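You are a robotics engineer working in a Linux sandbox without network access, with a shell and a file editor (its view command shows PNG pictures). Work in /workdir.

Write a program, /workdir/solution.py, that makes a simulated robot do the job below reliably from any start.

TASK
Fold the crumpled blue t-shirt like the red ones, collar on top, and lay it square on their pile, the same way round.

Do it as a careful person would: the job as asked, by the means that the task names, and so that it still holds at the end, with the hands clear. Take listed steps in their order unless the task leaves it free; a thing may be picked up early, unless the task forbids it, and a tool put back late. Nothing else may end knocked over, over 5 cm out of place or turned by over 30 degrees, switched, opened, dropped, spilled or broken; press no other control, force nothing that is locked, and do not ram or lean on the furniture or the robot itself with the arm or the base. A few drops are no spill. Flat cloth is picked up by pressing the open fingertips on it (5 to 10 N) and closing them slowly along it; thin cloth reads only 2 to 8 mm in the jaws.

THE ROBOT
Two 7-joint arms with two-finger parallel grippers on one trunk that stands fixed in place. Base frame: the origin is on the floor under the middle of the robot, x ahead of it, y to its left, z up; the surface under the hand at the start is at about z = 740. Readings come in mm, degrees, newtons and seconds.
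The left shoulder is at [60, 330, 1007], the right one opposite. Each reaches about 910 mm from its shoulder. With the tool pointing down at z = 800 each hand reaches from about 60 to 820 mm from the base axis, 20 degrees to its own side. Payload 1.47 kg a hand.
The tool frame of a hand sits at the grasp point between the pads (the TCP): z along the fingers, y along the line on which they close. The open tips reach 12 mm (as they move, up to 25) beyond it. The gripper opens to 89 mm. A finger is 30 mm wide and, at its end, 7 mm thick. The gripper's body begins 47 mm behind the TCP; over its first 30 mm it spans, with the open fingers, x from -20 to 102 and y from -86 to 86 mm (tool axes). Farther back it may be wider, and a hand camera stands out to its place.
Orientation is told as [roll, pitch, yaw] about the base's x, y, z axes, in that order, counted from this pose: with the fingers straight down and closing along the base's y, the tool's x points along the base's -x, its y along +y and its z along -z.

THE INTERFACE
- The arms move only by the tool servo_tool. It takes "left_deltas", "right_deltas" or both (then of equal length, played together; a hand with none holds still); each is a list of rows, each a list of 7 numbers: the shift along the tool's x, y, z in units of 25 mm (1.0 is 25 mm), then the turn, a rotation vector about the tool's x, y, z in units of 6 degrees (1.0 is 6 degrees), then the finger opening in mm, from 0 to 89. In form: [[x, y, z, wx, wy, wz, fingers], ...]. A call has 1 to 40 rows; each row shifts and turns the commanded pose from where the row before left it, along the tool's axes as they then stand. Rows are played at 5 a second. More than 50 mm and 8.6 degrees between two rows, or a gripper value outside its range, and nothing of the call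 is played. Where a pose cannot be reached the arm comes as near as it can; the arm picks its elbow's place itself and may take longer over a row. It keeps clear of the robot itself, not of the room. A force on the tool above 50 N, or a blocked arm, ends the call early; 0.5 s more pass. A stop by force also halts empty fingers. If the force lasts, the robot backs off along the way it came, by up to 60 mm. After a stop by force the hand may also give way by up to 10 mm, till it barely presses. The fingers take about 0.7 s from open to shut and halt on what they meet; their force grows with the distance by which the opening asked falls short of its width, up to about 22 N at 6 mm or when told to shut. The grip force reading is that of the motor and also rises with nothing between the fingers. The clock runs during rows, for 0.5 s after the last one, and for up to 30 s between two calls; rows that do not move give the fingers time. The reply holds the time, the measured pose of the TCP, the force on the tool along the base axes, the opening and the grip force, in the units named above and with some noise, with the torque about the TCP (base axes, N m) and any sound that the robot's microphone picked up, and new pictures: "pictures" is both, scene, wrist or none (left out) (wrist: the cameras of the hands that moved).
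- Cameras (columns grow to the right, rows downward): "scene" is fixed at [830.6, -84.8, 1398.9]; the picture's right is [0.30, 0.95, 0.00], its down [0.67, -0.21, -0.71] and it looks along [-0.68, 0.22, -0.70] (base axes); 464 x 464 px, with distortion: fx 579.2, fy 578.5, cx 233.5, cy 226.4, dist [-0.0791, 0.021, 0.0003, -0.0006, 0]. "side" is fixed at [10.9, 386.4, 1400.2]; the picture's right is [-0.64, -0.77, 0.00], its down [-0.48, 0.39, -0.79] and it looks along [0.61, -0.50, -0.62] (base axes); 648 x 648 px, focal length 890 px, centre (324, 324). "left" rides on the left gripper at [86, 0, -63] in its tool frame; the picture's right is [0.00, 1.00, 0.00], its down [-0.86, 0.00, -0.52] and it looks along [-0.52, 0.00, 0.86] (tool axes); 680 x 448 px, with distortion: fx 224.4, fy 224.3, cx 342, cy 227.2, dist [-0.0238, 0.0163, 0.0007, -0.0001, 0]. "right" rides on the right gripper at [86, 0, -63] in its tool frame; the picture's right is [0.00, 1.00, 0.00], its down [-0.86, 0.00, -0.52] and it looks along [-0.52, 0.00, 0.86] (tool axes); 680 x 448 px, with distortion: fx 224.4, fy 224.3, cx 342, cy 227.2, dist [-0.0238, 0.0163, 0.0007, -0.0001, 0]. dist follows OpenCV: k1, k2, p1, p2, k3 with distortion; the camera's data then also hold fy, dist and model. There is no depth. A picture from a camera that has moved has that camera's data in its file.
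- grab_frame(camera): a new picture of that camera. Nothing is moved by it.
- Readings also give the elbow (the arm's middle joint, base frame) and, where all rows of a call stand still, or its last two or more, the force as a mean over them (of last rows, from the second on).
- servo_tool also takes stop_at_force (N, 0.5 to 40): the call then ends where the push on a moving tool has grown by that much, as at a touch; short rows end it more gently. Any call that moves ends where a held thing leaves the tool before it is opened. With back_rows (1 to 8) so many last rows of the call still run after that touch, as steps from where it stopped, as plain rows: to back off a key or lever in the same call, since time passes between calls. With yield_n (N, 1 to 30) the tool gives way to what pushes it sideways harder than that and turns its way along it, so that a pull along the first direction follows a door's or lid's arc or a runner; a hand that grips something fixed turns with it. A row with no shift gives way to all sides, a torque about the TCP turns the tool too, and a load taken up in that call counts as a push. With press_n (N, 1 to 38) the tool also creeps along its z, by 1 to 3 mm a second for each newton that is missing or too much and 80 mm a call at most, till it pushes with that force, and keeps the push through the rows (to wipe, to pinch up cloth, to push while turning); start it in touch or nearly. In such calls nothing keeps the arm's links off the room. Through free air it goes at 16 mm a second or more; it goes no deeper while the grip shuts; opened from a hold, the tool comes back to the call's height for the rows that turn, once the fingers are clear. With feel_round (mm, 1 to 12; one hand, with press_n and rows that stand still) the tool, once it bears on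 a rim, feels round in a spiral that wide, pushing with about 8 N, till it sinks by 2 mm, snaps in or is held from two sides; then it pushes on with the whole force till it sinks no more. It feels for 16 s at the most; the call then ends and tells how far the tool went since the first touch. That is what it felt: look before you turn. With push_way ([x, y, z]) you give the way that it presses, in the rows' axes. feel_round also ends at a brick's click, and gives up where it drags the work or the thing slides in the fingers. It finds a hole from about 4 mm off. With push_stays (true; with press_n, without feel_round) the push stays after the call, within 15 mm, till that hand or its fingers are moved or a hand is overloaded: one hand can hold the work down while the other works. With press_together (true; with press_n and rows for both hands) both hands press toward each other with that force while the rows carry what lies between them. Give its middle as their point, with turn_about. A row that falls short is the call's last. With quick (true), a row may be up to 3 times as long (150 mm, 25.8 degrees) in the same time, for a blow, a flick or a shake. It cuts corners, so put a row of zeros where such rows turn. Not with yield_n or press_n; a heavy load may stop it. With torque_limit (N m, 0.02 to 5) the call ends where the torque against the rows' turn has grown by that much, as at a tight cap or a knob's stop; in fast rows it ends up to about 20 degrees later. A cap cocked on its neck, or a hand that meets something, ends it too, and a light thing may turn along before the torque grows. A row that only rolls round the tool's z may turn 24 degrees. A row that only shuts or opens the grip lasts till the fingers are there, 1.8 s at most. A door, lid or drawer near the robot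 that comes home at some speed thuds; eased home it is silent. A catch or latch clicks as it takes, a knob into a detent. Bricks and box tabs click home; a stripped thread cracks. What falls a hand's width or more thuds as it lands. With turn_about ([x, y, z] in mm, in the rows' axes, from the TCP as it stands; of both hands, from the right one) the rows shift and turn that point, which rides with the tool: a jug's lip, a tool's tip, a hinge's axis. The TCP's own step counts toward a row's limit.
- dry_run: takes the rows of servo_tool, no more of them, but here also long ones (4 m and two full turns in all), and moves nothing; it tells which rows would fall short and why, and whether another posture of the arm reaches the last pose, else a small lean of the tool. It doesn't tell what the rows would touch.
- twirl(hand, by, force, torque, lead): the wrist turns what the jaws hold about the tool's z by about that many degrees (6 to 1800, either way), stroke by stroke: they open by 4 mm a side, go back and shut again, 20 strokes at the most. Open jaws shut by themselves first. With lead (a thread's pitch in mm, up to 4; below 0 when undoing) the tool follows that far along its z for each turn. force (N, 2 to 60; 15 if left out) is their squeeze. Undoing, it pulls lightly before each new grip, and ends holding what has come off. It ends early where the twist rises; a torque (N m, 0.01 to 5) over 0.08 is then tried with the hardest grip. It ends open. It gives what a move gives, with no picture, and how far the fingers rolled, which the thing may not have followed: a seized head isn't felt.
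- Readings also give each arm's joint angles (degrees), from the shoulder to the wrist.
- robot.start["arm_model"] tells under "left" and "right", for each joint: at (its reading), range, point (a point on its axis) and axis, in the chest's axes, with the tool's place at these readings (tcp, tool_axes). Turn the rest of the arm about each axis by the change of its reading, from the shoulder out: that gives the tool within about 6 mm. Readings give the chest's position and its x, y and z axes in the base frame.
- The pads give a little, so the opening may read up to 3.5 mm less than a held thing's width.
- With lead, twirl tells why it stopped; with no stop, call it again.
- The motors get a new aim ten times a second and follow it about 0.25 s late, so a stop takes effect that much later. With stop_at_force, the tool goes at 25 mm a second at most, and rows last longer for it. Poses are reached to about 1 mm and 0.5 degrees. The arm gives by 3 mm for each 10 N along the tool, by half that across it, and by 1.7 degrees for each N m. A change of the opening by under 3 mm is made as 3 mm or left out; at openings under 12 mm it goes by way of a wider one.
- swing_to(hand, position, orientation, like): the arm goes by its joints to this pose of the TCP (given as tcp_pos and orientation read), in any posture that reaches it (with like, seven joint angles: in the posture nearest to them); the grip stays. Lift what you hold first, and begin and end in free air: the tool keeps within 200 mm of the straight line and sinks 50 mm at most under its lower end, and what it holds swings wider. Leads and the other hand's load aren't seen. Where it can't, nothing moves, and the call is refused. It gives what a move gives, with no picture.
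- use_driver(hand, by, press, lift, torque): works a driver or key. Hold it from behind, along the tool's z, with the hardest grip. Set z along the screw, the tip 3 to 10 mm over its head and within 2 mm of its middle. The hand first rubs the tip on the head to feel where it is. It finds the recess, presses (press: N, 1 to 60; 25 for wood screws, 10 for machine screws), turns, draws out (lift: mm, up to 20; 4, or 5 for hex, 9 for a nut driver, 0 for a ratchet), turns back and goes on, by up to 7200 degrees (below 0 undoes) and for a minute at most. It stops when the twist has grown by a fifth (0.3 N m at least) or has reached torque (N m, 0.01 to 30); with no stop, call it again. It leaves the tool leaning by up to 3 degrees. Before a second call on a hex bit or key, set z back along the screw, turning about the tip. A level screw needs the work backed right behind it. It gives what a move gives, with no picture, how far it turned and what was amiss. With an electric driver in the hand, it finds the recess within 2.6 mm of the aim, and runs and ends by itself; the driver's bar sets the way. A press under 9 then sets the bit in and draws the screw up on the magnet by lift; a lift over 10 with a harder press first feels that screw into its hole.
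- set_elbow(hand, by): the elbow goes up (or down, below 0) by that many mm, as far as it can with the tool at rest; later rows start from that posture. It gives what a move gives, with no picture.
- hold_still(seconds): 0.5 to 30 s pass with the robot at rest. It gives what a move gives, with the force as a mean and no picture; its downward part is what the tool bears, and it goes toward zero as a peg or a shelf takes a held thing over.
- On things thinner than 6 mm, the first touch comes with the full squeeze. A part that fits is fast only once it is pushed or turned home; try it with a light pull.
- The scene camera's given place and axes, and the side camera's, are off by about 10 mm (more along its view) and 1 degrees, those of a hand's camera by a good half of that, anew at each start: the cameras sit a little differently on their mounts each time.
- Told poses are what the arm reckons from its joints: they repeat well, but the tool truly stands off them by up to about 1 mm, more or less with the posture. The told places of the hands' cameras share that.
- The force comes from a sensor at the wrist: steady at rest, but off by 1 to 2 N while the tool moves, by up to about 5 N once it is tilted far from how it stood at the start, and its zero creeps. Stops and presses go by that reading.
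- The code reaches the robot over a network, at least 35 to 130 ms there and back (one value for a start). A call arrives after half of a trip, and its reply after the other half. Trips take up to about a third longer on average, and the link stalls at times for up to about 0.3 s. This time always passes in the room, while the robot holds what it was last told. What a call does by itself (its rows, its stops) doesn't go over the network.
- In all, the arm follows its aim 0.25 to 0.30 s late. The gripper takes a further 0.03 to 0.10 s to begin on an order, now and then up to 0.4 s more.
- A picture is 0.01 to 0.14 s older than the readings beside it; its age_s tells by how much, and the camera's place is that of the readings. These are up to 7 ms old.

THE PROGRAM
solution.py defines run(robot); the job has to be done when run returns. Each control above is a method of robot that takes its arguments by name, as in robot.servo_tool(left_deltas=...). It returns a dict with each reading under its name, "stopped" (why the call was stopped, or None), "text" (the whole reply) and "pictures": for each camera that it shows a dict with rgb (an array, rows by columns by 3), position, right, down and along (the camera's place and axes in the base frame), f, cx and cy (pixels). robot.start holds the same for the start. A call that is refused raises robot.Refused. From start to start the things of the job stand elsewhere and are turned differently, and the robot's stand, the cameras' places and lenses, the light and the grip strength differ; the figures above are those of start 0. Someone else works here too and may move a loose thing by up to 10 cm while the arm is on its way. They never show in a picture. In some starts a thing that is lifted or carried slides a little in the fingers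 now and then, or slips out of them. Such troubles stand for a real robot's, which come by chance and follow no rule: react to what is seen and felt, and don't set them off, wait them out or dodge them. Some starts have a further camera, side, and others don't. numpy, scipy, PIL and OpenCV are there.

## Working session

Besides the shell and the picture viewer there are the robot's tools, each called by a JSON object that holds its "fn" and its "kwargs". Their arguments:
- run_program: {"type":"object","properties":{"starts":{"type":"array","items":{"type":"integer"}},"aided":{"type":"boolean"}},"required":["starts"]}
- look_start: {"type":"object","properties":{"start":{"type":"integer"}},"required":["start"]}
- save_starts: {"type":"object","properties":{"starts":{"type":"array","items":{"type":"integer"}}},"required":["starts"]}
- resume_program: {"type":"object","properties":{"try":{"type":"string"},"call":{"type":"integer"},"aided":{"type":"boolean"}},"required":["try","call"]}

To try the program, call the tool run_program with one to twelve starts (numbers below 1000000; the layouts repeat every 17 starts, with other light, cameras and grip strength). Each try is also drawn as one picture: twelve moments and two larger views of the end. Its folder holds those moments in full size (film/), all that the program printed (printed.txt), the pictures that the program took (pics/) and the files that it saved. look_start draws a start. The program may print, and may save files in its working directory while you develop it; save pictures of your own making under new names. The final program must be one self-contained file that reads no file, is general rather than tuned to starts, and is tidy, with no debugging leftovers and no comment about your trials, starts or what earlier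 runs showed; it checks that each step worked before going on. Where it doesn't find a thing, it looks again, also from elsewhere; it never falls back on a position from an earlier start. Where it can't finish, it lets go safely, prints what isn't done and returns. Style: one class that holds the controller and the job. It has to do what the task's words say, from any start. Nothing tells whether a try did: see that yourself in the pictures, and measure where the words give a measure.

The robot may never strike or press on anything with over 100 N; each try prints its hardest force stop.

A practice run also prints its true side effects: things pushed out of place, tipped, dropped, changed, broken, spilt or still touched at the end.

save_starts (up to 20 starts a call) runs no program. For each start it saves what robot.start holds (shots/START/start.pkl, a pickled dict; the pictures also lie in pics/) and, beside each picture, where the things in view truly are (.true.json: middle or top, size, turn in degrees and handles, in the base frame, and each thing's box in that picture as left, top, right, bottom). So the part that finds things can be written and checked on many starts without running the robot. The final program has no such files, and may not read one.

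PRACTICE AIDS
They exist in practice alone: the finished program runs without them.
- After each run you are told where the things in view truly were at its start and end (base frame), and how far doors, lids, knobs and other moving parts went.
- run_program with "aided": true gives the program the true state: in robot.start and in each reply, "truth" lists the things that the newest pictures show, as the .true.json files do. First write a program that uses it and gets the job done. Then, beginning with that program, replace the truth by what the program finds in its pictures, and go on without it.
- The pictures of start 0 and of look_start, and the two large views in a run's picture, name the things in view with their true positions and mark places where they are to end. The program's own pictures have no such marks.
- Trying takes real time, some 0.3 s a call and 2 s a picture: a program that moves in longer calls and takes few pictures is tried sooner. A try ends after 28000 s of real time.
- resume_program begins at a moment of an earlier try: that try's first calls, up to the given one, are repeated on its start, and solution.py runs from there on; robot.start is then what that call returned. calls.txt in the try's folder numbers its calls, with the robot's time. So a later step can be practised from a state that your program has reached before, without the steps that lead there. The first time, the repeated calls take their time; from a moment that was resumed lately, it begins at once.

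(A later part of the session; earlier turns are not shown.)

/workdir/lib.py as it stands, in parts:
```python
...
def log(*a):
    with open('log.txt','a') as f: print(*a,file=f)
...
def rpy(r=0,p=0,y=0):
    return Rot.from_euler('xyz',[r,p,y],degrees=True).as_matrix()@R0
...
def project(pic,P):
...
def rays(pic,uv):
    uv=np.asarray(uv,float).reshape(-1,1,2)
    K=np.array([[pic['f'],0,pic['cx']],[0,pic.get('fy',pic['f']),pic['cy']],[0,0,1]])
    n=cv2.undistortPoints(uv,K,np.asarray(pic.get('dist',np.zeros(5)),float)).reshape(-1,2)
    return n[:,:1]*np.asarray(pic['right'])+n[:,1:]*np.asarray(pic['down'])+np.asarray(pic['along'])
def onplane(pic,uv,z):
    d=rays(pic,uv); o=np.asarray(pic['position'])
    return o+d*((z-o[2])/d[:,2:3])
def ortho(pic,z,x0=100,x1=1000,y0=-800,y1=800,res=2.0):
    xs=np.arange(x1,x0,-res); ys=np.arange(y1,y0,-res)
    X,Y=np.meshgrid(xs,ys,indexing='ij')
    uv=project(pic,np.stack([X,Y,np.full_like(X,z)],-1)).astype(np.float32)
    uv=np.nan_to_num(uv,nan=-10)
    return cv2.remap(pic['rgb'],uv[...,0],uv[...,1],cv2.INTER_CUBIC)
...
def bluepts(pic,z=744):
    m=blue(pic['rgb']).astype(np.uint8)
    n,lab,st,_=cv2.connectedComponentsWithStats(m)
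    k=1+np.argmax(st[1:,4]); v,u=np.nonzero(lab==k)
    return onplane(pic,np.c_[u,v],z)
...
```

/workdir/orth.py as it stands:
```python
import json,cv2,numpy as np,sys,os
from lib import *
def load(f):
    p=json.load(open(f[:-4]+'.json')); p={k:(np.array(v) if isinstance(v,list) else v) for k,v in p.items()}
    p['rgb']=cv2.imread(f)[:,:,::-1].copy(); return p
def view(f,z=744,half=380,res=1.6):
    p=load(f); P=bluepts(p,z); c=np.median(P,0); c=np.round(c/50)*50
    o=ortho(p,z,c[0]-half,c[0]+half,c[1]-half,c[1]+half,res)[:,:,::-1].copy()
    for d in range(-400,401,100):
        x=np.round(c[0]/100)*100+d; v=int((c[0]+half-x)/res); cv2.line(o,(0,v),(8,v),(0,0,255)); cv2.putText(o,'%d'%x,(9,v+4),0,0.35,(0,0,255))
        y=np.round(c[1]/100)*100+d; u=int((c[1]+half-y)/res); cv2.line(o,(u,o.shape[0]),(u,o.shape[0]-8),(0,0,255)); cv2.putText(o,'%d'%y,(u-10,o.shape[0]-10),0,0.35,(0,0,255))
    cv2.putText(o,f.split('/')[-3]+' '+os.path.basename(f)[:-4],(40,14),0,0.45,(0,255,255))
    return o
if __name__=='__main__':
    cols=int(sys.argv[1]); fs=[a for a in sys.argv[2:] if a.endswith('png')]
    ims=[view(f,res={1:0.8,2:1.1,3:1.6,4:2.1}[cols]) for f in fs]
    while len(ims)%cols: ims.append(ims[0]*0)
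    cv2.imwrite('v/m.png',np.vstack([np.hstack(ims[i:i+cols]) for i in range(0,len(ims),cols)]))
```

View /workdir/v/m.png

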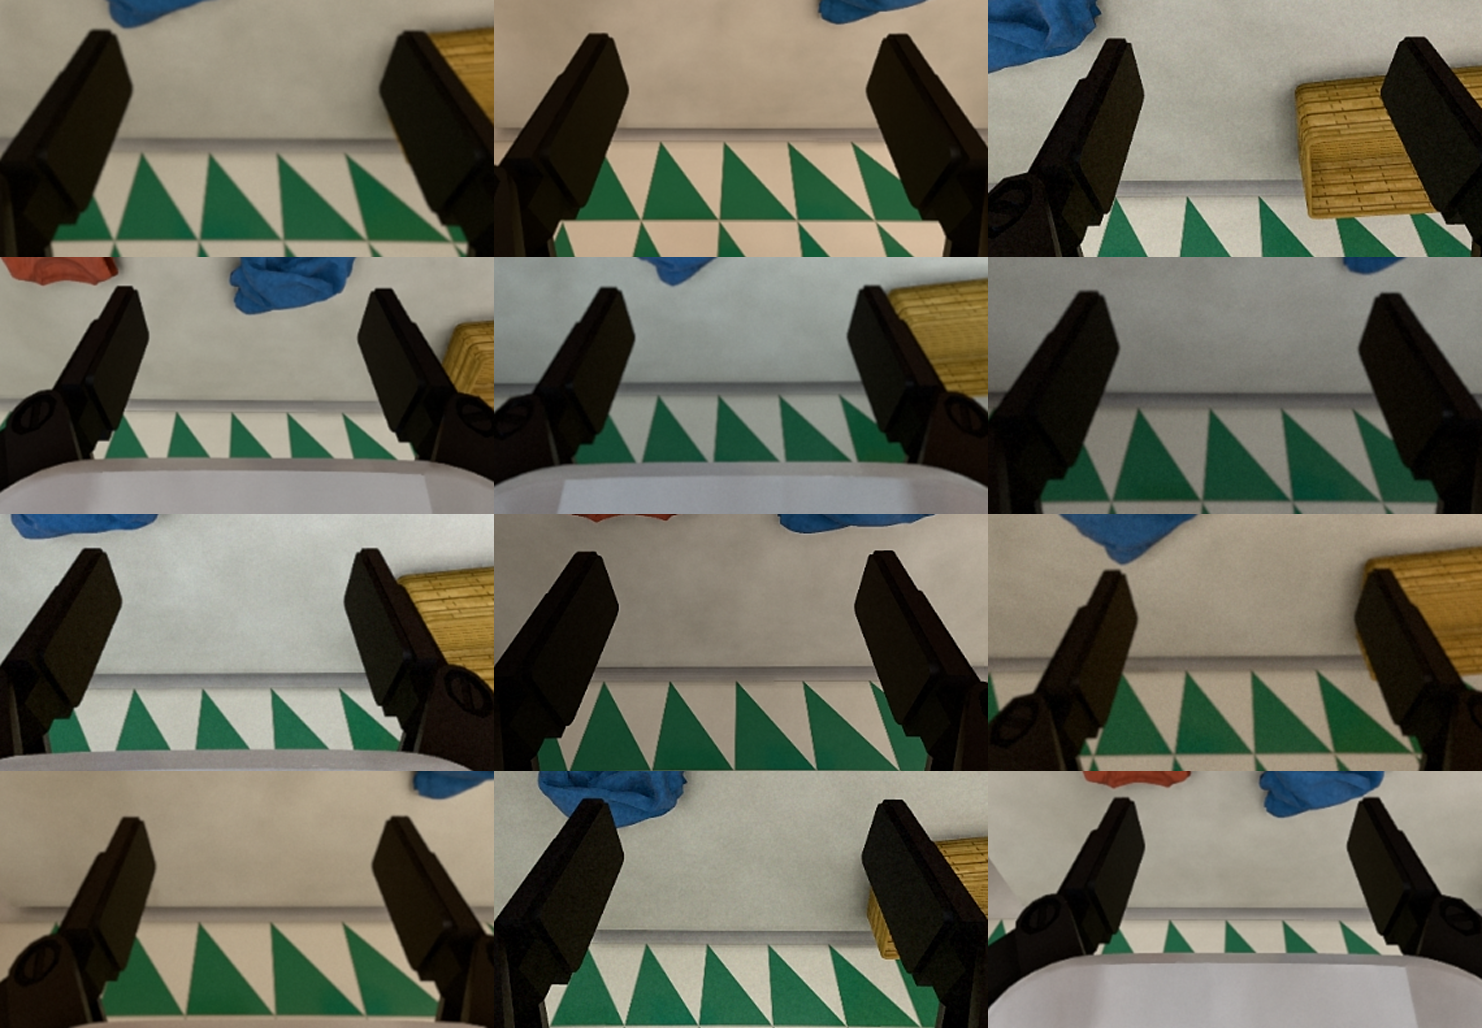

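```bash
cd /workdir; cat > t3.py <<'E'
import pickle,json,glob,numpy as np,cv2
from lib import *
from scipy.optimize import least_squares
def marks(pic):
    """per finger: middle of the tip's top edge and the innermost corner, in pixels"""
    S=4; x0,y0=int(pic['cx'])-190,int(pic['cy'])+15
    crop=pic['rgb'][y0:y0+130,x0:x0+380].max(2).astype(np.float32)
    v=cv2.resize(crop,None,fx=S,fy=S,interpolation=cv2.INTER_CUBIC)
    dark=np.percentile(v,8); 
    core=(v<dark+22).astype(np.uint8)
    n,lab,st,_=cv2.connectedComponentsWithStats(core)
    out=[]
    hi=cv2.dilate(v,np.ones((6*S+1,6*S+1),np.uint8))
    for sg in(-1,1):
        ks=[k for k in range(1,n) if sg*(st[k,0]+st[k,2]/2-190*S)>0]
        k=max(ks,key=lambda k:st[k,4])
        near=cv2.dilate((lab==k).astype(np.uint8),np.ones((3*S+1,3*S+1),np.uint8))>0
        m=(lab==k)|(near&(v<(hi+dark)/2))
        r,c=np.nonzero(m)
        top=r<r.min()+2*S; lim=r<r.min()+65*S
        ci=(sg*c[lim]).min(); inner=lim&(sg*c<ci+1.5*S)
        out+=[(c[top].mean(),r.min()+0.0),(sg*ci,r[inner].mean())]
    return (np.array(out)+.5)/S-.5+[x0,y0]
D=[]
for k in range(17):
    s=pickle.load(open(f'shots/{k}/start.pkl','rb'))
    T=[t for f in glob.glob(f'shots/{k}/pics/*.true.json') for t in json.load(open(f))['things'] if 'red' in t['name'] and t['centre'][2]>760]
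    for h in('left','right'):
        p=s['pictures'][h]; m=marks(p); R=rpy(*s[h+'_orientation']); q=np.array(s[h+'_tcp_pos'])
        d=rays(p,m)@R; o=(np.array(p['position'])-q)@R
        P=o+d*((12-o[2])/d[:,2:3])
        f=p['rgb'].astype(np.float32); r,g,b=f[...,0],f[...,1],f[...,2]
        red=((r-g)/(r+g+20)>.25).astype(np.uint8)
        n,lab,st,_=cv2.connectedComponentsWithStats(red); lem=None
        yel=((g-b)/(g+b+20)>.45)&(r>g)&(g>.62*r)
        for j in range(1,n):
            if st[j,4]<1500: continue
            cs,_=cv2.findContours((lab==j).astype(np.uint8),cv2.RETR_EXTERNAL,cv2.CHAIN_APPROX_NONE)
            fill=cv2.drawContours(np.zeros_like(red),cs,-1,1,-1)>0
            v,u=np.nonzero(fill&yel)
            if len(u)>300: lem=np.array([u.mean(),v.mean()])
        D.append((k,h,p,m,R,q,lem,T[0]['centre'] if T else None))
        print(k,h,round(p['f']),np.round(o,1),np.round(P[:,:2],1).tolist(),None if lem is None or not T else np.round(onplane(p,lem,781)[0,:2]-T[0]['centre'][:2],1))
pickle.dump(D,open('v/cal.pkl','wb'))
E
python3 t3.py
```

```text
0 left 224 [ 84.7   0.5 -63.2] [[15.9, -50.9], [-15.6, -46.5], [15.4, 57.3], [-16.2, 52.6]] None
0 right 224 [ 85.9  -0.2 -63.2] [[15.6, -50.8], [-15.1, -46.5], [15.2, 53.5], [-15.4, 48.9]] [-65.2   2. ]
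1 left 224 [ 85.1  -1.  -63.3] [[8.9, -63.5], [-26.9, -60.0], [8.9, 51.6], [-25.6, 46.8]] None
1 right 224 [ 86.5  -0.3 -63.5] [[7.8, -55.4], [-25.2, -51.3], [6.7, 54.8], [-26.5, 50.3]] [-59.7  -3.4]
2 left 224 [ 84.9   0.6 -63.4] [[13.5, -43.8], [-15.1, -39.7], [13.8, 53.5], [-14.9, 49.7]] None
2 right 224 [ 86.   -0.2 -63.2] [[18.8, -50.6], [-8.1, -46.6], [18.7, 41.5], [-8.4, 37.5]] [-60.8   3.1]
3 left 224 [ 87.    0.8 -63.4] [[13.7, -42.3], [-17.7, -37.7], [14.4, 63.2], [-17.9, 58.5]] None
3 right 224 [ 85.8   0.  -63.2] [[17.1, -43.2], [-8.8, -39.6], [16.0, 46.3], [-10.0, 42.2]] None
4 left 224 [ 85.9  -1.7 -62.7] [[13.2, -42.2], [-12.8, -38.5], [13.7, 44.9], [-12.1, 41.3]] None
4 right 224 [ 86.6  -0.1 -63.3] [[14.5, -59.5], [-15.6, -56.0], [13.9, 42.6], [-16.1, 38.1]] [-65.   -7.6]
5 left 224 [ 87.3   0.  -63.2] [[4.4, -47.3], [-26.5, -43.2], [4.9, 55.0], [-26.3, 51.1]] None
5 right 224 [ 86.2   0.3 -63.1] [[5.2, -56.6], [-26.7, -52.3], [6.2, 50.7], [-25.3, 46.6]] [-57.7  -6.5]
6 left 224 [ 86.2  -1.4 -63.1] [[17.0, -48.3], [-9.3, -44.3], [17.9, 42.4], [-8.4, 38.6]] [-60.   10.3]
6 right 224 [ 86.5   0.2 -63.3] [[15.5, -52.1], [-15.5, -47.9], [14.5, 53.4], [-16.4, 48.9]] [-67.    0.8]
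7 left 224 [ 87.1   1.1 -63.7] [[10.8, -59.7], [-23.5, -55.1], [11.5, 56.1], [-22.3, 51.2]] None
7 right 224 [ 86.    0.5 -63.2] [[12.2, -45.7], [-17.1, -41.2], [12.0, 55.9], [-17.7, 51.4]] [-65.3   8. ]
8 left 224 [ 85.   -0.5 -63.1] [[15.8, -49.0], [-12.9, -44.8], [17.0, 48.2], [-11.4, 44.2]] None
8 right 224 [ 86.1  -0.3 -63.1] [[13.0, -47.4], [-13.5, -43.7], [14.0, 42.1], [-12.7, 37.6]] [-57.8  -1. ]
9 left 224 [ 86.3  -1.3 -63.2] [[15.1, -56.5], [-13.6, -52.8], [15.1, 40.4], [-13.4, 36.0]] None
9 right 224 [ 86.8   0.1 -63. ] [[14.1, -55.5], [-17.1, -51.2], [14.6, 48.9], [-16.7, 44.6]] [-63.8  -3.7]
10 left 224 [ 85.8   1.8 -63.2] [[11.8, -49.5], [-20.3, -44.7], [12.7, 58.9], [-19.3, 54.2]] None
10 right 224 [ 85.6  -0.2 -63.2] [[18.3, -47.4], [-9.3, -43.5], [18.8, 47.8], [-9.6, 43.5]] [-61.3   8.5]
11 left 224 [ 86.5   0.9 -63.6] [[9.0, -55.6], [-22.4, -51.4], [9.8, 49.8], [-21.0, 44.8]] None
11 right 224 [ 85.7  -0.1 -63.2] [[14.2, -46.3], [-13.8, -42.2], [14.9, 48.0], [-13.3, 44.3]] [-57.5   7.2]
12 left 224 [ 86.3  -1.5 -63.3] [[4.2, -48.0], [-25.3, -44.0], [5.1, 51.0], [-24.2, 47.0]] None
12 right 224 [ 86.7   0.  -63.1] [[9.7, -43.0], [-18.5, -38.8], [10.3, 53.5], [-17.8, 49.6]] [-56.2   5.6]
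13 left 224 [ 86.1   1.5 -63.6] [[17.2, -43.0], [-11.0, -38.6], [17.6, 54.8], [-10.8, 50.5]] None
13 right 224 [ 85.8   0.  -63.3] [[13.1, -47.8], [-14.1, -43.9], [12.3, 45.1], [-15.4, 41.1]] [-55.3   6.7]
14 left 224 [ 87.2   1.6 -63.4] [[19.0, -50.7], [-12.1, -46.6], [18.2, 53.1], [-12.9, 48.7]] None
14 right 224 [ 85.9   0.1 -62.6] [[18.7, -39.2], [-6.0, -35.5], [18.5, 45.7], [-6.2, 42.1]] [-62.7  14. ]
15 left 224 [ 87.4  -0.6 -63.3] [[8.2, -54.1], [-21.8, -49.8], [9.1, 47.3], [-21.2, 43.4]] None
15 right 224 [ 86.3   0.1 -63.3] [[6.9, -46.0], [-23.5, -41.9], [5.0, 56.5], [-25.7, 52.2]] [-56.2  10.2]
16 left 224 [ 84.9  -0.2 -63.3] [[11.2, -43.8], [-16.5, -39.9], [11.3, 50.6], [-16.6, 46.7]] None
16 right 224 [ 86.2  -0.  -62.9] [[19.1, -49.7], [-10.9, -45.5], [17.9, 53.2], [-12.6, 48.5]] [-71.4   4.7]
```

```bash
cd /workdir; cat > t4.py <<'E'
import pickle,numpy as np
from lib import *
from scipy.optimize import least_squares
D=pickle.load(open('v/cal.pkl','rb'))
def fix(p,x):
    A=np.array([p['right'],p['down'],p['along']]).T; B=A@Rot.from_rotvec(np.radians(x[3:])).as_matrix()
    return dict(p,position=np.array(p['position'])+A@x[:3],right=B[:,0],down=B[:,1],along=B[:,2])
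def cal(d,M,sp=0.4):
    k,h,p,m,R,q,lem,c=d
    P=q+np.array([[M[0],-M[1],M[4]],[M[2],-M[3],M[4]],[M[0],M[1],M[4]],[M[2],M[3],M[4]]])@R.T
    def f(x): return np.r_[((project(fix(p,x),P)-m)/sp*np.array([[.6,1],[1,.3],[.6,1],[1,.3]])).ravel(),x/[4,4,8,.6,.6,.6]]
    r=least_squares(f,np.zeros(6)); return r.x,r.fun
def ev(M):
    X=[cal(d,M) for d in D]
    L=np.array([onplane(fix(d[2],x),d[6],781)[0,:2]-d[7][:2] for d,(x,_) in zip(D,X) if d[6] is not None and d[7] is not None])
    return X,L
r=least_squares(lambda M:np.concatenate([cal(d,[*M,12])[1] for d in D]),[13,50,-16,46],diff_step=1e-3)
M=[*r.x,12]; print(np.round(M,2))
X,L=ev(M); xs=np.array([x for x,_ in X]); print(xs.mean(0).round(2),xs.std(0).round(2),np.sqrt(np.mean([f[:8]**2 for _,f in X],0)).round(2))
print(L.round(1).tolist(),L.mean(0),L.std(0))
L0=np.array([onplane(d[2],d[6],781)[0,:2]-d[7][:2] for d in D if d[6] is not None and d[7] is not None]); print(L0.mean(0),L0.std(0))
E
python3 t4.py
```

```text
[ 14.02  48.8  -14.79  44.71  12.  ]
[-0.61 -0.22  1.48  0.02  0.07  0.01] [3.52 2.93 6.94 0.21 0.28 0.28] [0.35 0.14 0.31 0.28 0.51 0.17 0.41 0.31]
[[-59.3, 2.7], [-60.8, 0.9], [-58.4, 5.6], [-60.4, 4.1], [-62.2, 1.4], [-61.7, 11.9], [-59.9, 2.0], [-64.4, 3.7], [-62.5, 2.6], [-60.6, 3.2], [-57.7, 8.6], [-59.8, 5.4], [-61.9, 0.4], [-59.6, 3.8], [-62.4, 3.7], [-60.5, 2.8], [-60.6, 3.1]] [-60.74353227   3.86670381] [1.6047753  2.75034961]
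[-61.35635356   3.46606137] [4.33472172 6.09366202]
```

```bash
cd /workdir; cat > t5.py <<'E'
import pickle,numpy as np
exec(open('t4.py').read().split('def ev')[0])
from orth import load
M=[14,48.8,-14.8,44.7,12]
ims=[]
for k,f in((8,'024'),(11,'025')):
    d=[d for d in D if d[0]==k and d[1]=='left'][0]; x,_=cal(d,M)
    p=fix(load(f'runs/005_start{k}/pics/{f}_left.png'),x)
    P=bluepts(p,744); c=np.round(P.mean(0))
    o=ortho(p,744,c[0]-280,c[0]+280,c[1]-280,c[1]+280,0.75)[:,:,::-1].copy()
    xh=np.percentile(P[abs(P[:,1]-c[1])<60,0],99.8); B=P[(P[:,0]<xh-80)&(P[:,0]>xh-200)]; yl,yr=np.percentile(B[:,1],[99.7,.3]); print(xh,yl,yr,yl-yr,xh-P[:,0].min())
    H=[(156,0),(156,252),(195,250),(228,330),(145,392),(49,430),(0,412)]; H=H+[(-u,v) for u,v in H[-2::-1]]
    cv2.polylines(o,[np.array([[(c[1]+280-((yl+yr)/2+u))/.75,(c[0]+280-(xh-v))/.75] for u,v in H],np.int32)],True,(0,255,0))
    ims.append(o); print(open(f'runs/005_start{k}/log.txt').read().split('TRUTH')[-1][:100])
cv2.imwrite('v/m.png',np.hstack(ims))
E
python3 t5.py; cat runs/005_start8/calls.txt | tail -5
```

```text
745.0164893642004 289.490730007359 -24.126812959460747 313.6175429668197 427.8723722788927
 [[733, -9, 745], [727, 282, 742], [418, 353, 741], [403, -85, 745], [352, 144, 741]] 0.92 765.0

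853.8117705378193 151.88262990589874 -162.94768246421978 314.8303123701185 434.66257692224787
 [[843, -146, 742], [836, 140, 746], [542, 186, 741], [512, -230, 742], [425, -7, 742]] 0.93 767.0

14 51.6 s servo_tool
15 53.8 s servo_tool
16 58.0 s servo_tool
17 59.2 s servo_tool
18 61.7 s servo_tool
```

View /workdir/v/m.png

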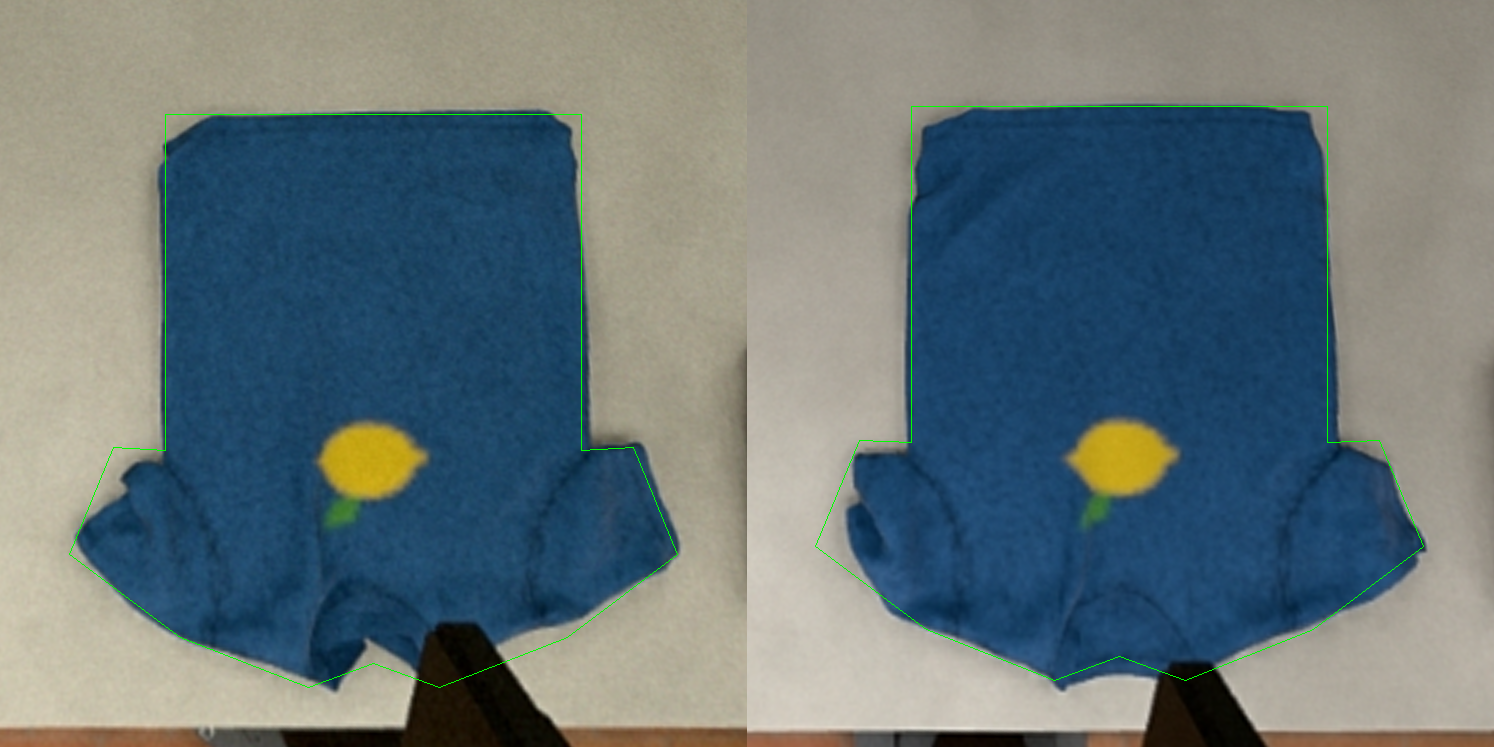

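```bash
mkdir -p /workdir/src; cd /workdir/src; cat > a_head.py <<'E'
"""Spread out a crumpled t-shirt, fold it like those on the pile and lay it on top of them.

Lengths are in mm and angles in degrees, in the base frame. A pose is the array
[x, y, z, heading, lean_x, lean_y, opening]: the point between the fingertips, the way
in which the hand's camera stands out, the way and angle by which the wrist leans from
upright, and the opening of the fingers.
"""
from types import SimpleNamespace

import cv2
import numpy as np
from scipy import ndimage
from scipy.optimize import least_squares, minimize
from scipy.spatial.transform import Rotation

SIDE = {'left': 1, 'right': -1}
SHOULDER = {hand: np.array([60.0, 330.0 * side, 1007.0]) for hand, side in SIDE.items()}
TABLE = 740.0
TIP = 24.5                  # the nearly shut fingertips lie this far beyond the TCP
REACH = 632.0               # greatest span from the shoulder to the wrist
CAMERA = np.array([86.0, 0.0, -63.0])
FINGER_MARKS = np.array([[14, -48.8, 12], [-14.8, -44.7, 12], [14, 48.8, 12], [-14.8, 44.7, 12]])

FAST = dict(step=110, turn=22, quick=True)
STEADY = dict(step=44, turn=8)
GENTLE = dict(step=32, turn=8)

CELL = 2.0                  # plan views: columns run along x, rows along y
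CORNER = np.array([100.0, -1100.0])
GRID = CORNER + CELL * np.stack(np.meshgrid(np.arange(500), np.arange(1000)), -1)

# Half the outline of the flat shirt: (from the hem toward the collar, from the middle outward).
HALF_OUTLINE = [(0, 157), (252, 157), (252, 195), (330, 228), (392, 145), (432, 49), (424, 0)]
OUTLINE = np.array(HALF_OUTLINE + [(v, -u) for v, u in HALF_OUTLINE[-2::-1]], float)
LENGTH = 432.0


def unit(vector):
    return np.asarray(vector, float) / np.linalg.norm(vector)


def way(angle):
    return np.array([np.cos(np.radians(angle)), np.sin(np.radians(angle))])


def angle_of(vector):
    return np.degrees(np.arctan2(vector[1], vector[0]))


def left_of(vector):
    return np.array([-vector[1], vector[0]])


def wrap(angle, turn=360):
    return (angle + turn / 2) % turn - turn / 2


def tool_frame(pose):
    """The TCP and the tool's axes (as columns) at a pose."""
    turn = Rotation.from_rotvec([-pose[5], pose[4], 0], degrees=True)
    axes = (turn * Rotation.from_euler('z', pose[3], degrees=True)).as_matrix() * [1, -1, -1]
    return pose[:3] - TIP * axes[:, 2], axes


def project(picture, points):
    """Pixels of base-frame points; (-9, -9) for those far outside the picture."""
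    ray = (points - picture['position']) @ np.array([picture[k] for k in ('right', 'down', 'along')]).T
    x, y = (ray[..., k] / np.maximum(ray[..., 2], 1.0) for k in (0, 1))
    k1, k2, p1, p2, k3 = picture.get('dist', (0, 0, 0, 0, 0))
    r2 = x * x + y * y
    gain = 1 + r2 * (k1 + r2 * (k2 + r2 * k3))
    column = picture['cx'] + picture['f'] * (x * gain + 2 * p1 * x * y + p2 * (r2 + 2 * x * x))
    row = picture['cy'] + picture.get('fy', picture['f']) * (y * gain + 2 * p2 * x * y + p1 * (r2 + 2 * y * y))
    return np.where((r2 < 4)[..., None], np.stack([column, row], -1), -9.0)


def remounted(picture, error):
    """The picture with its camera shifted and turned by error, given in the camera's axes."""
    axes = np.array([picture[k] for k in ('right', 'down', 'along')]).T
    right, down, along = (axes @ Rotation.from_rotvec(error[3:], degrees=True).as_matrix()).T
    return dict(picture, position=picture['position'] + axes @ error[:3], right=right, down=down, along=along)


def largest_patch(mask):
    labels, count = ndimage.label(mask)
    return labels == 1 + np.argmax(np.bincount(labels.ravel())[1:]) if count else mask


def area(mask):
    return mask.sum() * CELL ** 2


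def mask_at(mask, points):
    """The values of a plan view's mask at points of the table."""
    cells = np.moveaxis((points - CORNER) / CELL, -1, 0)[::-1]
    return ndimage.map_coordinates(mask.astype(np.float32), cells, order=1) > 0.5


E
cat > b_ctrl.py <<'E'
class ShirtFolder:
    """Drives both arms and does the job."""

    def __init__(self, robot):
        self.robot = robot
        self.now = robot.start
        self.aim = {hand: self.measured(hand, 89.0) for hand in SIDE}
        self.mount = {hand: np.zeros(6) for hand in SIDE}
        self.pile = None
        self.table_edge = None
        self.middle = 0.0       # y of the working place beside the pile
        self.collar_x = None    # x of the collar when the shirt lies ready to be folded

    # ------------------------------------------------------------------ moving

    def measured(self, hand, opening):
        """The pose that the newest readings tell."""
        tcp = np.array(self.now[hand + '_tcp_pos'], float)
        axes = Rotation.from_euler('xyz', self.now[hand + '_orientation'], degrees=True).as_matrix() * [-1, 1, -1]
        back = -axes[:, 2]
        lean = back[:2] / max(np.linalg.norm(back[:2]), 1e-9) * np.degrees(np.arccos(np.clip(back[2], -1, 1)))
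        heading = angle_of(Rotation.from_rotvec([lean[1], -lean[0], 0], degrees=True).apply(axes[:, 0]))
        wound = angle_of(tcp - SHOULDER[hand]) + SIDE[hand] * self.now[hand + '_joint angles'][6]
        return np.r_[tcp + TIP * axes[:, 2], wound + wrap(heading - wound), lean, opening]

    def force(self, hand):
        return np.array(self.now[hand + '_wrist_force'], float)

    def holds(self, hand):
        return self.aim[hand][6] == 0 and 1.8 < self.now[hand + '_gripper_width'] < 30

    @staticmethod
    def in_reach(hand, pose):
        tcp, axes = tool_frame(pose)
        wrist = tcp - 247 * axes[:, 2] - SHOULDER[hand]
        along = wrist @ axes[:, 2]
        return np.hypot(along, np.sqrt(max(wrist @ wrist - along ** 2, 0)) - 76) < REACH

    @staticmethod
    def pose(point, height, heading, lean=(0, 0), opening=0):
        """The pose whose lowest fingertip corner is at that height over the table."""
        pose = np.r_[point, TABLE + height, heading, lean, opening].astype(float)
        pose[2] += 14 * abs(tool_frame(pose)[1][2, 0])
        return pose

    def reaching(self, hand, point, height, heading, lean=(0, 0), opening=0):
        """Like pose, with the wrist leaning toward its shoulder as far as the reach asks."""
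        home = unit(SHOULDER[hand][:2] - point)
        for extra in range(0, 80, 2):
            pose = self.pose(point, height, heading, lean + extra * home, opening)
            if self.in_reach(hand, pose) or np.linalg.norm(pose[4:6]) > (66 if height < 150 else 80):
                break
        return pose

    def shifted(self, hand, shift, opening=None):
        pose = self.aim[hand] + np.r_[shift, 0, 0, 0, 0]
        pose[6] = pose[6] if opening is None else opening
        return pose

    def play(self, tracks, pressing=False, **options):
        """Play one pose a row. True if every row ran."""
        for first in range(0, len(next(iter(tracks.values()))), 40):
            rows = {}
            for hand, track in tracks.items():
                rows[hand + '_deltas'] = []
                tcp, axes = tool_frame(self.aim[hand])
                for pose in track[first:first + 40]:
                    next_tcp, next_axes = tool_frame(pose)
                    turn = Rotation.from_matrix(axes.T @ next_axes).as_rotvec(degrees=True)
                    rows[hand + '_deltas'].append(np.r_[(next_tcp - tcp) @ axes / 25, turn / 6, pose[6]].tolist())
                    tcp, axes = next_tcp, next_axes
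            self.now = self.robot.servo_tool(**rows, **options)
            for hand, track in tracks.items():
                told = track[first:first + 40][-1]
                off = self.measured(hand, told[6]) - told
                if self.now['stopped'] or np.abs(off).max() > (15 if pressing else 4):
                    self.aim[hand] = told + off
                else:
                    self.aim[hand] = told if pressing else told + 0.6 * off
            if self.now['stopped']:
                return False
        return True

    def go(self, ways, step, turn, **options):
        """Move through waypoints, the hands in step with each other."""
        count = max(len(poses) for poses in ways.values())
        ways = {hand: np.array([self.aim[hand]] + poses + poses[-1:] * (count - len(poses)))
                for hand, poses in ways.items()}
        tracks = {hand: [] for hand in ways}
        for k in range(count):
            legs = [poses[k + 1] - poses[k] for poses in ways.values()]
            rows = max(max(np.linalg.norm(leg[:3]) / step, np.linalg.norm(leg[3:6]) / turn) for leg in legs)
            rows = max(1, int(np.ceil(rows)))
            for hand, poses in ways.items():
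                part = np.linspace(poses[k], poses[k + 1], rows + 1)[1:]
                part[:, 6] = poses[k + 1][6]
                tracks[hand] += list(part)
        return self.play(tracks, **options)

    def clear_of_table(self, hand, height=130):
        return self.shifted(hand, [0, 0, max(0, TABLE + height - self.aim[hand][2])])

    def parked(self, hand):
        return self.reaching(hand, np.array([400, self.middle + 370 * SIDE[hand]]), 260, 0, opening=89)

    def view_pose(self, hand, point):
        """The pose from which the hand's camera has about 600 mm of table round the point in view."""
        for extra in range(40):
            tilt = 14 + min(extra, 12)
            camera = np.r_[point[0] + 12 - 11 * (tilt - 14), point[1], TABLE + 530]
            camera += 12 * max(0, extra - 12) * unit(SHOULDER[hand] - camera)
            pose = np.array([0, 0, 0, 0, -tilt, 0, 89.0])
            tcp, axes = tool_frame(pose)
            pose[:3] = camera - tcp - axes @ CAMERA
            if self.in_reach(hand, pose):
                break
        return pose

    # ------------------------------------------------------------------ gripping

    def grip_posture(self, hand, point, out, roll, heading=None):
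        """Heading and lean with which the fingers close along out, the outer one lowest.

        The hand tilts about its closing line where the point is far; if that is not
        enough, the closing line gives way.
        """
        bearing = angle_of(point - SHOULDER[hand][:2])
        square = angle_of(out) + 90
        square = bearing + wrap(square - bearing, 180) if heading is None else heading + wrap(square - heading, 180)
        options = [(abs(swing) + 0.7 * abs(tilt) + 0.6 * more, swing, tilt, more) for swing in range(-70, 71, 10)
                   for tilt in range(-16, 57, 4) for more in (0, 8, 16)]
        for _, swing, tilt, more in sorted(options):
            across = left_of(way(square + swing))
            lean = -tilt * way(square + swing) + min(roll + more, 24) * across * np.sign(across @ out)
            if self.in_reach(hand, self.pose(point + 22 * out, 0, square + swing, lean)):
                return square + swing, lean
        return None

    def find_edge(self, hand, spot):
        """The spot's edge as the hovering hand's camera sees it; None if it isn't there any more."""
        steps = np.arange(-45.0, 46.0)
        band = np.linspace(-spot.band, spot.band, 13)
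        points = spot.edge + steps[:, None, None] * spot.out + band[:, None] * left_of(spot.out)
        blue = self.colours(self.now['pictures'][hand], hand, points, spot.thick).blue
        inside = np.nonzero(blue.sum(1) >= 3)[0]
        if len(inside) == 0 or abs(steps[inside[-1]]) > 25:
            return None
        return spot.edge + steps[inside[-1]] * spot.out

    def pinch(self, spots, width=46):
        """Take the cloth by its edge, one spot for each hand. True if every hand holds it.

        The inner finger pins the cloth at the spot's depth while the outer one slides in
        along the table and turns the edge up.
        """
        postures = {hand: self.grip_posture(hand, spot.edge - spot.depth * spot.out, spot.out,
                                            np.degrees(spot.thick / width), spot.heading)
                    for hand, spot in spots.items()}
        if any(posture is None for posture in postures.values()):
            return False

        def at(hand, opening, height):
            spot, (heading, lean) = spots[hand], postures[hand]
            axes = tool_frame(self.pose(spot.edge, 0, heading, lean))[1]
            outward = axes[:, 1] * np.sign(axes[:2, 1] @ spot.out)
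            point = spot.edge - spot.depth * spot.out + outward[:2] * opening / 2
            point = point + axes[:2, 0] * np.clip(56 * axes[2, 0], -14, 14)
            return self.pose(point, height + abs(outward[2]) * opening / 2, heading, lean, opening)

        ways = {}
        for hand in SIDE:
            if hand in spots:
                hover = at(hand, width, 75)
                beside = hover + [0, 70 * SIDE[hand] * (len(spots) - 1), 70, 0, 0, 0, 0]
                ways[hand] = [self.clear_of_table(hand), beside, hover]
            elif np.linalg.norm(self.aim[hand][:3] - self.parked(hand)[:3]) > 30:
                ways[hand] = [self.clear_of_table(hand), self.parked(hand)]
        self.go(ways, **FAST, pictures='wrist')
        for hand, spot in spots.items():
            edge = self.find_edge(hand, spot)
            if edge is None or np.linalg.norm(self.aim[hand][:3] - ways[hand][-1][:3]) > 20:
                return False
            spot.edge = edge

        idle = {hand: self.force(hand)[2] for hand in spots}
        low = {hand: 1.0 for hand in spots}
        tracks = {hand: [at(hand, width, height) for height in (50, 26, 9, 1, 1)] for hand in spots}
        for _ in range(4):
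            if not self.play(tracks, pressing=True):
                return False
            light = [hand for hand in spots if self.force(hand)[2] - idle[hand] < 3]
            if not light:
                break
            for hand in light:
                low[hand] -= 1.5
            tracks = {hand: [at(hand, width, low[hand])] for hand in spots}
        self.play({hand: [at(hand, width * share, low[hand]) for share in (0.75, 0.5, 0.25, 0, 0)] for hand in spots},
                  pressing=True)
        return all(self.holds(hand) for hand in spots)

    def let_go(self):
        """Open the fingers that are shut and take the hands up."""
        ways = {hand: [self.shifted(hand, [0, 0, 2], 40), self.shifted(hand, [0, 0, 6], 40),
                       self.shifted(hand, [0, 0, 70], 40)] for hand in SIDE if self.aim[hand][6] == 0}
        if ways:
            self.go(ways, **STEADY)

    @staticmethod
    def spot(edge, out, depth=26, thick=3, band=12, heading=None):
        return SimpleNamespace(edge=edge, out=unit(out), depth=depth, thick=thick, band=band, heading=heading)

E
cat > c_see.py <<'E'
    # ------------------------------------------------------------------ seeing

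    def calibrate(self, hand, picture):
        """Find how the camera sits on its mount from where it sees the open fingertips."""
        zoom, origin = 4, np.array([int(picture['cx']) - 190, int(picture['cy']) + 15])
        crop = picture['rgb'][origin[1]:origin[1] + 130, origin[0]:origin[0] + 380].max(2).astype(np.float32)
        light = cv2.resize(crop, None, fx=zoom, fy=zoom, interpolation=cv2.INTER_CUBIC)
        black = np.percentile(light, 8)
        darker = light < (ndimage.maximum_filter(light, 6 * zoom + 1) + black) / 2
        marks = []
        for side in (-1, 1):
            finger = largest_patch((light < black + 22) & (side * (np.arange(380 * zoom) - 190 * zoom) > 0))
            rows, columns = np.nonzero(finger | darker & ndimage.maximum_filter(finger, 3 * zoom + 1))
            if len(rows) == 0:
                return False
            end = rows < rows.min() + 65 * zoom
            inmost = (side * columns[end]).min()
            marks += [(columns[rows < rows.min() + 2 * zoom].mean(), rows.min()),
                      (side * inmost, rows[end & (side * columns < inmost + 1.5 * zoom)].mean())]
        marks = (np.array(marks) + 0.5) / zoom - 0.5 + origin
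        tcp, axes = tool_frame(self.measured(hand, 89))
        weight = np.array([[1.5, 2.5], [2.5, 0.75]] * 2)
        fit = least_squares(lambda error: np.r_[
            ((project(remounted(picture, error), tcp + FINGER_MARKS @ axes.T) - marks) * weight).ravel(),
            error / [4, 4, 8, 0.6, 0.6, 0.6]], np.zeros(6))
        if fit.cost < 20:
            self.mount[hand] = fit.x
        return fit.cost < 20

    def colours(self, picture, hand, points, height):
        """What colour the picture shows at points that lie that high over the table."""
        rgb = cv2.GaussianBlur(picture['rgb'], (3, 3), 0).astype(np.float32)
        pale = rgb[::4, ::4].reshape(-1, 3)
        pale = pale[(pale.max(1) > 60) & (pale.min(1) > 0.66 * pale.max(1))]
        if len(pale):
            rgb *= 150 / np.median(pale, 0)
        points = np.concatenate([points, np.full(points.shape[:2] + (1,), TABLE + height)], -1)
        pixels = project(remounted(picture, self.mount[hand]), points).astype(np.float32)
        r, g, b = np.moveaxis(cv2.remap(rgb, pixels, None, cv2.INTER_LINEAR), -1, 0)
        bright = np.maximum(np.maximum(r, g), b)
        return SimpleNamespace(
            blue=(b - r > 0.22 * (b + r + 20)) & (b > 1.05 * g),
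            red=(r - g > 0.22 * (r + g + 20)) & (r > 1.9 * b),
            yellow=(g - b > 0.42 * (g + b + 20)) & (r > g) & (g > 0.66 * r),
            bare=(bright > 75) & (np.minimum(np.minimum(r, g), b) > 0.78 * bright),
            seen=bright > 0)

    def shirt_in(self, picture, hand, height=4):
        """The blue shirt in plan view, or None."""
        plan = self.colours(picture, hand, GRID, height)
        mask = largest_patch(ndimage.binary_opening(plan.blue))
        if area(mask) < 8000:
            return None
        mask = ndimage.binary_fill_holes(mask | plan.yellow & ndimage.maximum_filter(mask, 25))
        mask = largest_patch(mask)
        rim = cv2.findContours(mask.astype(np.uint8), cv2.RETR_EXTERNAL, cv2.CHAIN_APPROX_NONE)[0][0]
        return SimpleNamespace(mask=mask, rim=CORNER + CELL * rim[:, 0], centre=GRID[mask].mean(0),
                               face_up=area(mask & plan.yellow) > 250,
                               whole=not (ndimage.binary_dilation(mask, iterations=3) & ~plan.seen).any())

    def look(self, point, height=4):
        """Look down on the shirt, which is thought to be near the point."""
        for shift in ((0, 0), (0, 0), (-150, 0), (0, 300), (0, -300), (150, 0)):
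            point = point + shift
            hand = 'left' if point[1] > 0 else 'right'
            self.go({each: [self.clear_of_table(each), self.view_pose(each, point) if each == hand
                            else self.parked(each)] for each in SIDE}, **FAST)
            shirt = self.shirt_in(self.robot.grab_frame(camera=hand)['pictures'][hand], hand, height)
            if shirt is not None:
                middle = (shirt.rim.min(0) + shirt.rim.max(0)) / 2
                if shirt.whole and np.abs(middle - point).max() < 130:
                    return shirt
                point = middle - shift
            point = point - shift if shirt is None else middle
        raise RuntimeError('the blue shirt is not to be seen')

    def print_in(self, picture, hand):
        """Place, turn and size of the yellow print on the pile, or None."""
        plan = self.colours(picture, hand, GRID, 41)
        mask = largest_patch(plan.yellow & ndimage.binary_fill_holes(plan.red | ~plan.seen)
                             & ndimage.maximum_filter(plan.red, 21))
        mask = ndimage.binary_fill_holes(mask)
        if not 2000 < area(mask) < 5000:
            return None
        (xx, xy), (_, yy) = np.cov(GRID[mask].T)
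        return SimpleNamespace(centre=GRID[mask].mean(0), angle=angle_of([xx - yy, 2 * xy]) / 2, area=area(mask))

    def pile_in(self, picture, hand):
        """The pile of red shirts: its middle, the way its collar points and its print, or None."""
        mark = self.print_in(picture, hand)
        if mark is None:
            return None
        plan = self.colours(picture, hand, GRID, 34)
        near = np.linalg.norm(GRID - mark.centre, axis=-1) < 230
        mask = largest_patch(ndimage.binary_opening(ndimage.binary_fill_holes(plan.red & near), iterations=4))
        if not 30000 < area(mask) < 52000:
            return None
        centre, size, turn = cv2.minAreaRect(GRID[mask].astype(np.float32))
        collar = angle_of(np.array(centre) - mark.centre)
        return SimpleNamespace(centre=np.array(centre), angle=collar + wrap(turn - collar, 90), mark=mark,
                               length=max(size), width=min(size))

    def edge_in(self, picture, hand, y):
        """x of the table's near edge, or None."""
        xs = np.arange(self.pile.centre[0] + 100, 60, -2.0)
        points = np.stack(np.meshgrid(xs, y + np.arange(-150.0, 151, 10)), -1)
        plan = self.colours(picture, hand, points, 0)
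        off = ~(plan.bare | plan.blue) & plan.seen
        beyond = np.nonzero(ndimage.minimum_filter1d(off.mean(0), 9, origin=-4) > 0.7)[0]
        return xs[beyond[0]] if len(beyond) else None

    @staticmethod
    def match_outline(shirt):
        """Lay the flat shirt's outline over what is seen: overlap (0 to 1), hem middle, way to the collar."""
        points = GRID[::3, ::3][shirt.mask[::3, ::3]]
        pattern = np.zeros((480, 480), np.uint8)
        cv2.fillPoly(pattern, [np.round(OUTLINE + [20, 240]).astype(np.int32)], 1)
        smooth = cv2.GaussianBlur(pattern.astype(np.float32), (0, 0), 4)
        middle = np.argwhere(pattern)[:, 1].mean() - 20

        def miss(guess):
            along = way(guess[2])
            local = (points - guess[:2]) @ np.array([left_of(along), along]).T + [240, 20]
            both = ndimage.map_coordinates(smooth, local.T, order=1).sum() * (3 * CELL) ** 2
            return -both / (pattern.sum() + area(shirt.mask) - both)

        guesses = sorted((np.r_[shirt.centre - middle * way(turn), turn] for turn in range(0, 360, 12)), key=miss)
        best = min((minimize(miss, guess, method='Nelder-Mead', options=dict(
            initial_simplex=guess + np.vstack([np.zeros(3), np.diag([20, 20, 5])]), xatol=0.5, fatol=1e-3))
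            for guess in guesses[:6]), key=lambda result: result.fun)
        return SimpleNamespace(overlap=-best.fun, hem=best.x[:2], along=way(best.x[2]))

    @staticmethod
    def profile(shirt, origin, along):
        """The shirt's edges in a frame with v from origin along that way and u to the left of it.

        sides(a, b) gives the two outermost u for each v from a to b, ends(a, b) the two
        outermost v for each u from a to b; they are nan where there is no cloth.
        """
        v, u = np.meshgrid(np.arange(-150.0, 600), np.arange(-320.0, 321))
        cloth = mask_at(shirt.mask, origin + v[..., None] * along + u[..., None] * left_of(along))

        def extremes(values, axis, first):
            table = np.array([np.where(cloth, values, 1e4).min(axis), np.where(cloth, values, -1e4).max(axis)])
            table[:, ~cloth.any(axis)] = np.nan
            return lambda a, b: table[:, int(a) - first:int(b) - first + 1]

        return SimpleNamespace(sides=extremes(u, 0, -150), ends=extremes(v, 1, -320),
                               at=lambda v, u: origin + v * along + u * left_of(along))

    @staticmethod
    def extreme(shirt, out):
        """The point of the shirt that lies farthest out that way."""
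        depth = shirt.rim @ out
        front = shirt.rim[depth > depth.max() - 5]
        front = front[np.linalg.norm(front - shirt.rim[depth.argmax()], axis=1) < 45].mean(0)
        return front + (depth.max() - front @ out) * out

E
cd /workdir; cat > t6.py <<'E'
import pickle,glob,json,time,types
src=''.join(open('src/'+f).read() for f in('a_head.py','b_ctrl.py','c_see.py')); exec(src)
from orth import load
def folder(k):
    s=pickle.load(open(f'shots/{k}/start.pkl','rb')); F=ShirtFolder(types.SimpleNamespace(start=s))
    ok=[F.calibrate(h,s['pictures'][h]) for h in SIDE]; return F,s,ok
if __name__=='__main__':
  for k in range(17):
    F,s,ok=folder(k); t=time.time()
    T=[t_ for f in glob.glob(f'shots/{k}/pics/*.true.json') for t_ in json.load(open(f))['things'] if 'red' in t_['name'] and t_['centre'][2]>760]
    p=F.pile_in(s['pictures']['right'],'right'); sh=F.shirt_in(s['pictures']['left'],'left')
    print(k,ok,F.aim['left'][3].round(),F.aim['right'][3].round(),None if p is None else (np.round(p.centre-T[0]['centre'][:2],1),round(p.angle,1),round(p.length),round(p.width),round(p.mark.angle,1),p.mark.area),sh and (sh.centre.round(),sh.whole,sh.face_up,area(sh.mask)),round(time.time()-t,2))
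  for k,fs in((0,(13,24)),(1,(14,25)),(8,(13,24)),(11,(14,25)),(15,(14,25)),(16,(12,23)),(2,(12,)),(5,(14,))):
    F,s,ok=folder(k)
    for f in fs:
        p=load(f'runs/005_start{k}/pics/{f:03d}_left.png'); t=time.time(); sh=F.shirt_in(p,'left'); m=F.match_outline(sh)
        F.pile=F.pile_in(s['pictures']['right'],'right')
        print(k,f,round(m.overlap,2),m.hem.round(),round(angle_of(m.along)),sh.face_up,sh.whole,area(sh.mask),F.edge_in(p,'left',sh.centre[1]),round(F.pile.centre[0]-200),round(time.time()-t,2))
E
python3 t6.py
```

```text
0 [np.True_, np.True_] -180.0 180.0 (array([-2.8,  6.1]), np.float64(1.2), 214, 187, np.float64(-86.0), np.float64(3304.0)) (array([519., 110.]), True, np.False_, np.float64(36664.0)) 0.27
1 [np.True_, np.True_] -180.0 180.0 (array([-3.,  3.]), np.float64(-0.0), 212, 186, np.float64(-86.5), np.float64(3348.0)) (array([631.,  53.]), True, np.False_, np.float64(38340.0)) 0.21
2 [np.True_, np.True_] -180.0 180.0 (array([-0.5,  8.1]), np.float64(1.5), 213, 186, np.float64(-86.1), np.float64(3244.0)) (array([493., -12.]), True, np.False_, np.float64(36152.0)) 0.22Traceback (most recent call last):
  File "/workdir/t6.py", line 12, in <module>
    print(k,ok,F.aim['left'][3].round(),F.aim['right'][3].round(),None if p is None else (np.round(p.centre-T[0]['centre'][:2],1),round(p.angle,1),round(p.length),round(p.width),round(p.mark.angle,1),p.mark.area),sh and (sh.centre.round(),sh.whole,sh.face_up,area(sh.mask)),round(time.time()-t,2))
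                                                                                                            ~^^^
IndexError: list index out of range
```

```bash
cd /workdir; sed -i "s/np.round(p.centre-T\[0\]\['centre'\]\[:2\],1)/np.round(p.centre-(T[0]['centre'][:2] if T else 0),1)/" t6.py; sed -i "1a import numpy; numpy.set_printoptions(legacy='1.25')" t6.py; python3 t6.py | sed 's/array//g'
```

```text
0 [True, True] -180.0 180.0 (([-2.8,  6.1]), 1.2, 214, 187, -86.0, 3304.0) (([519., 110.]), True, False, 36664.0) 0.24
1 [True, True] -180.0 180.0 (([-3.,  3.]), -0.0, 212, 186, -86.5, 3348.0) (([631.,  53.]), True, False, 38340.0) 0.2
2 [True, True] -180.0 180.0 (([-0.5,  8.1]), 1.5, 213, 186, -86.1, 3244.0) (([493., -12.]), True, False, 36152.0) 0.22
3 [True, True] -180.0 -180.0 (([ 515., -737.]), -0.0, 214, 194, -88.5, 3224.0) (([ 616., -360.]), True, False, 45288.0) 0.21
4 [True, True] -180.0 180.0 (([-1.,  5.]), -0.0, 212, 188, -87.6, 3108.0) (([517.,  21.]), True, False, 37132.0) 0.21
5 [True, True] -180.0 180.0 (([-5.7,  3.2]), 1.2, 212, 184, -86.1, 3344.0) (([404., 156.]), True, False, 36496.0) 0.19
6 [True, True] -180.0 180.0 (([-1.4,  3.5]), 0.7, 212, 189, -86.8, 3288.0) (([509.,  71.]), True, False, 35828.0) 0.21
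7 [True, True] -180.0 180.0 (([-7.4,  5.6]), 0.8, 212, 187, -87.1, 3288.0) (([551.,  33.]), True, False, 36612.0) 0.23
8 [True, True] -180.0 180.0 (([-4.7,  4.7]), 1.0, 214, 184, -86.6, 3288.0) (([577.,  79.]), True, False, 38468.0) 0.21
9 [True, True] 180.0 180.0 (([-2.9,  5. ]), 1.2, 214, 185, -87.1, 3184.0) (([574., 175.]), True, False, 39120.0) 0.21
10 [True, True] -180.0 180.0 (([ 0.6, 10.6]), 0.8, 212, 187, -86.5, 3124.0) (([543., 129.]), True, False, 36828.0) 0.2
11 [True, True] -180.0 180.0 (([-3.3,  7.6]), 0.8, 216, 187, -87.3, 3244.0) (([603., -22.]), True, False, 39036.0) 0.22
12 [True, True] -180.0 180.0 (([-5.6,  1.3]), 1.2, 212, 182, -86.6, 3332.0) (([578.,   5.]), True, False, 37044.0) 0.22
13 [True, True] 180.0 180.0 (([-2.7,  6.8]), 1.4, 214, 188, -86.0, 3284.0) (([508.,  79.]), True, False, 38212.0) 0.21
14 [True, True] -180.0 180.0 (([-6.5,  6.2]), 1.2, 213, 184, -87.3, 3232.0) (([ 602., -123.]), True, False, 34732.0) 0.21
15 [True, True] -180.0 180.0 (([8., 4.]), -0.0, 198, 190, -86.5, 3308.0) (([469., 121.]), True, False, 36284.0) 0.23
16 [True, True] -180.0 180.0 (([2.6, 6.9]), 2.1, 205, 194, -87.2, 3300.0) (([450., -50.]), True, False, 37148.0) 0.22
0 13 0.5 [619.  41.] 168 False True 72632.0 230.19003295898438 222 0.31
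0 24 0.83 [753.  99.] -175 True True 119228.0 232.19003295898438 222 0.38
1 14 0.66 [713.  13.] 172 True True 95404.0 318.0 322 0.38
1 25 0.82 [809.  31.] -178 True True 119064.0 340.0 322 0.36
8 13 0.59 [231. 203.] -13 True True 84464.0 262.33935546875 270 0.36
8 24 0.93 [748. 138.] -178 True True 136376.0 280.33935546875 270 0.37
11 14 0.59 [ 504. -257.] 83 False True 84856.0 371.6529541015625 372 0.36
11 25 0.94 [853.  -5.] -180 True True 139192.0 381.6529541015625 372 0.36
15 14 0.42 [279.  26.] -36 False True 60960.0 176.99993896484375 183 0.29
15 25 0.89 [733.  57.] 178 False True 129772.0 174.99993896484375 183 0.36
16 12 0.48 [ 281. -429.] 24 False True 68692.0 187.63421630859375 178 0.32
16 23 0.92 [735. -10.] -178 False True 134916.0 187.63421630859375 178 0.38
2 12 0.39 [ 289. -281.] 36 False True 55488.0 180.490478515625 174 0.31
5 14 0.3 [230. 470.] 0 False True 43300.0 229.34341430664062 219 0.31
```

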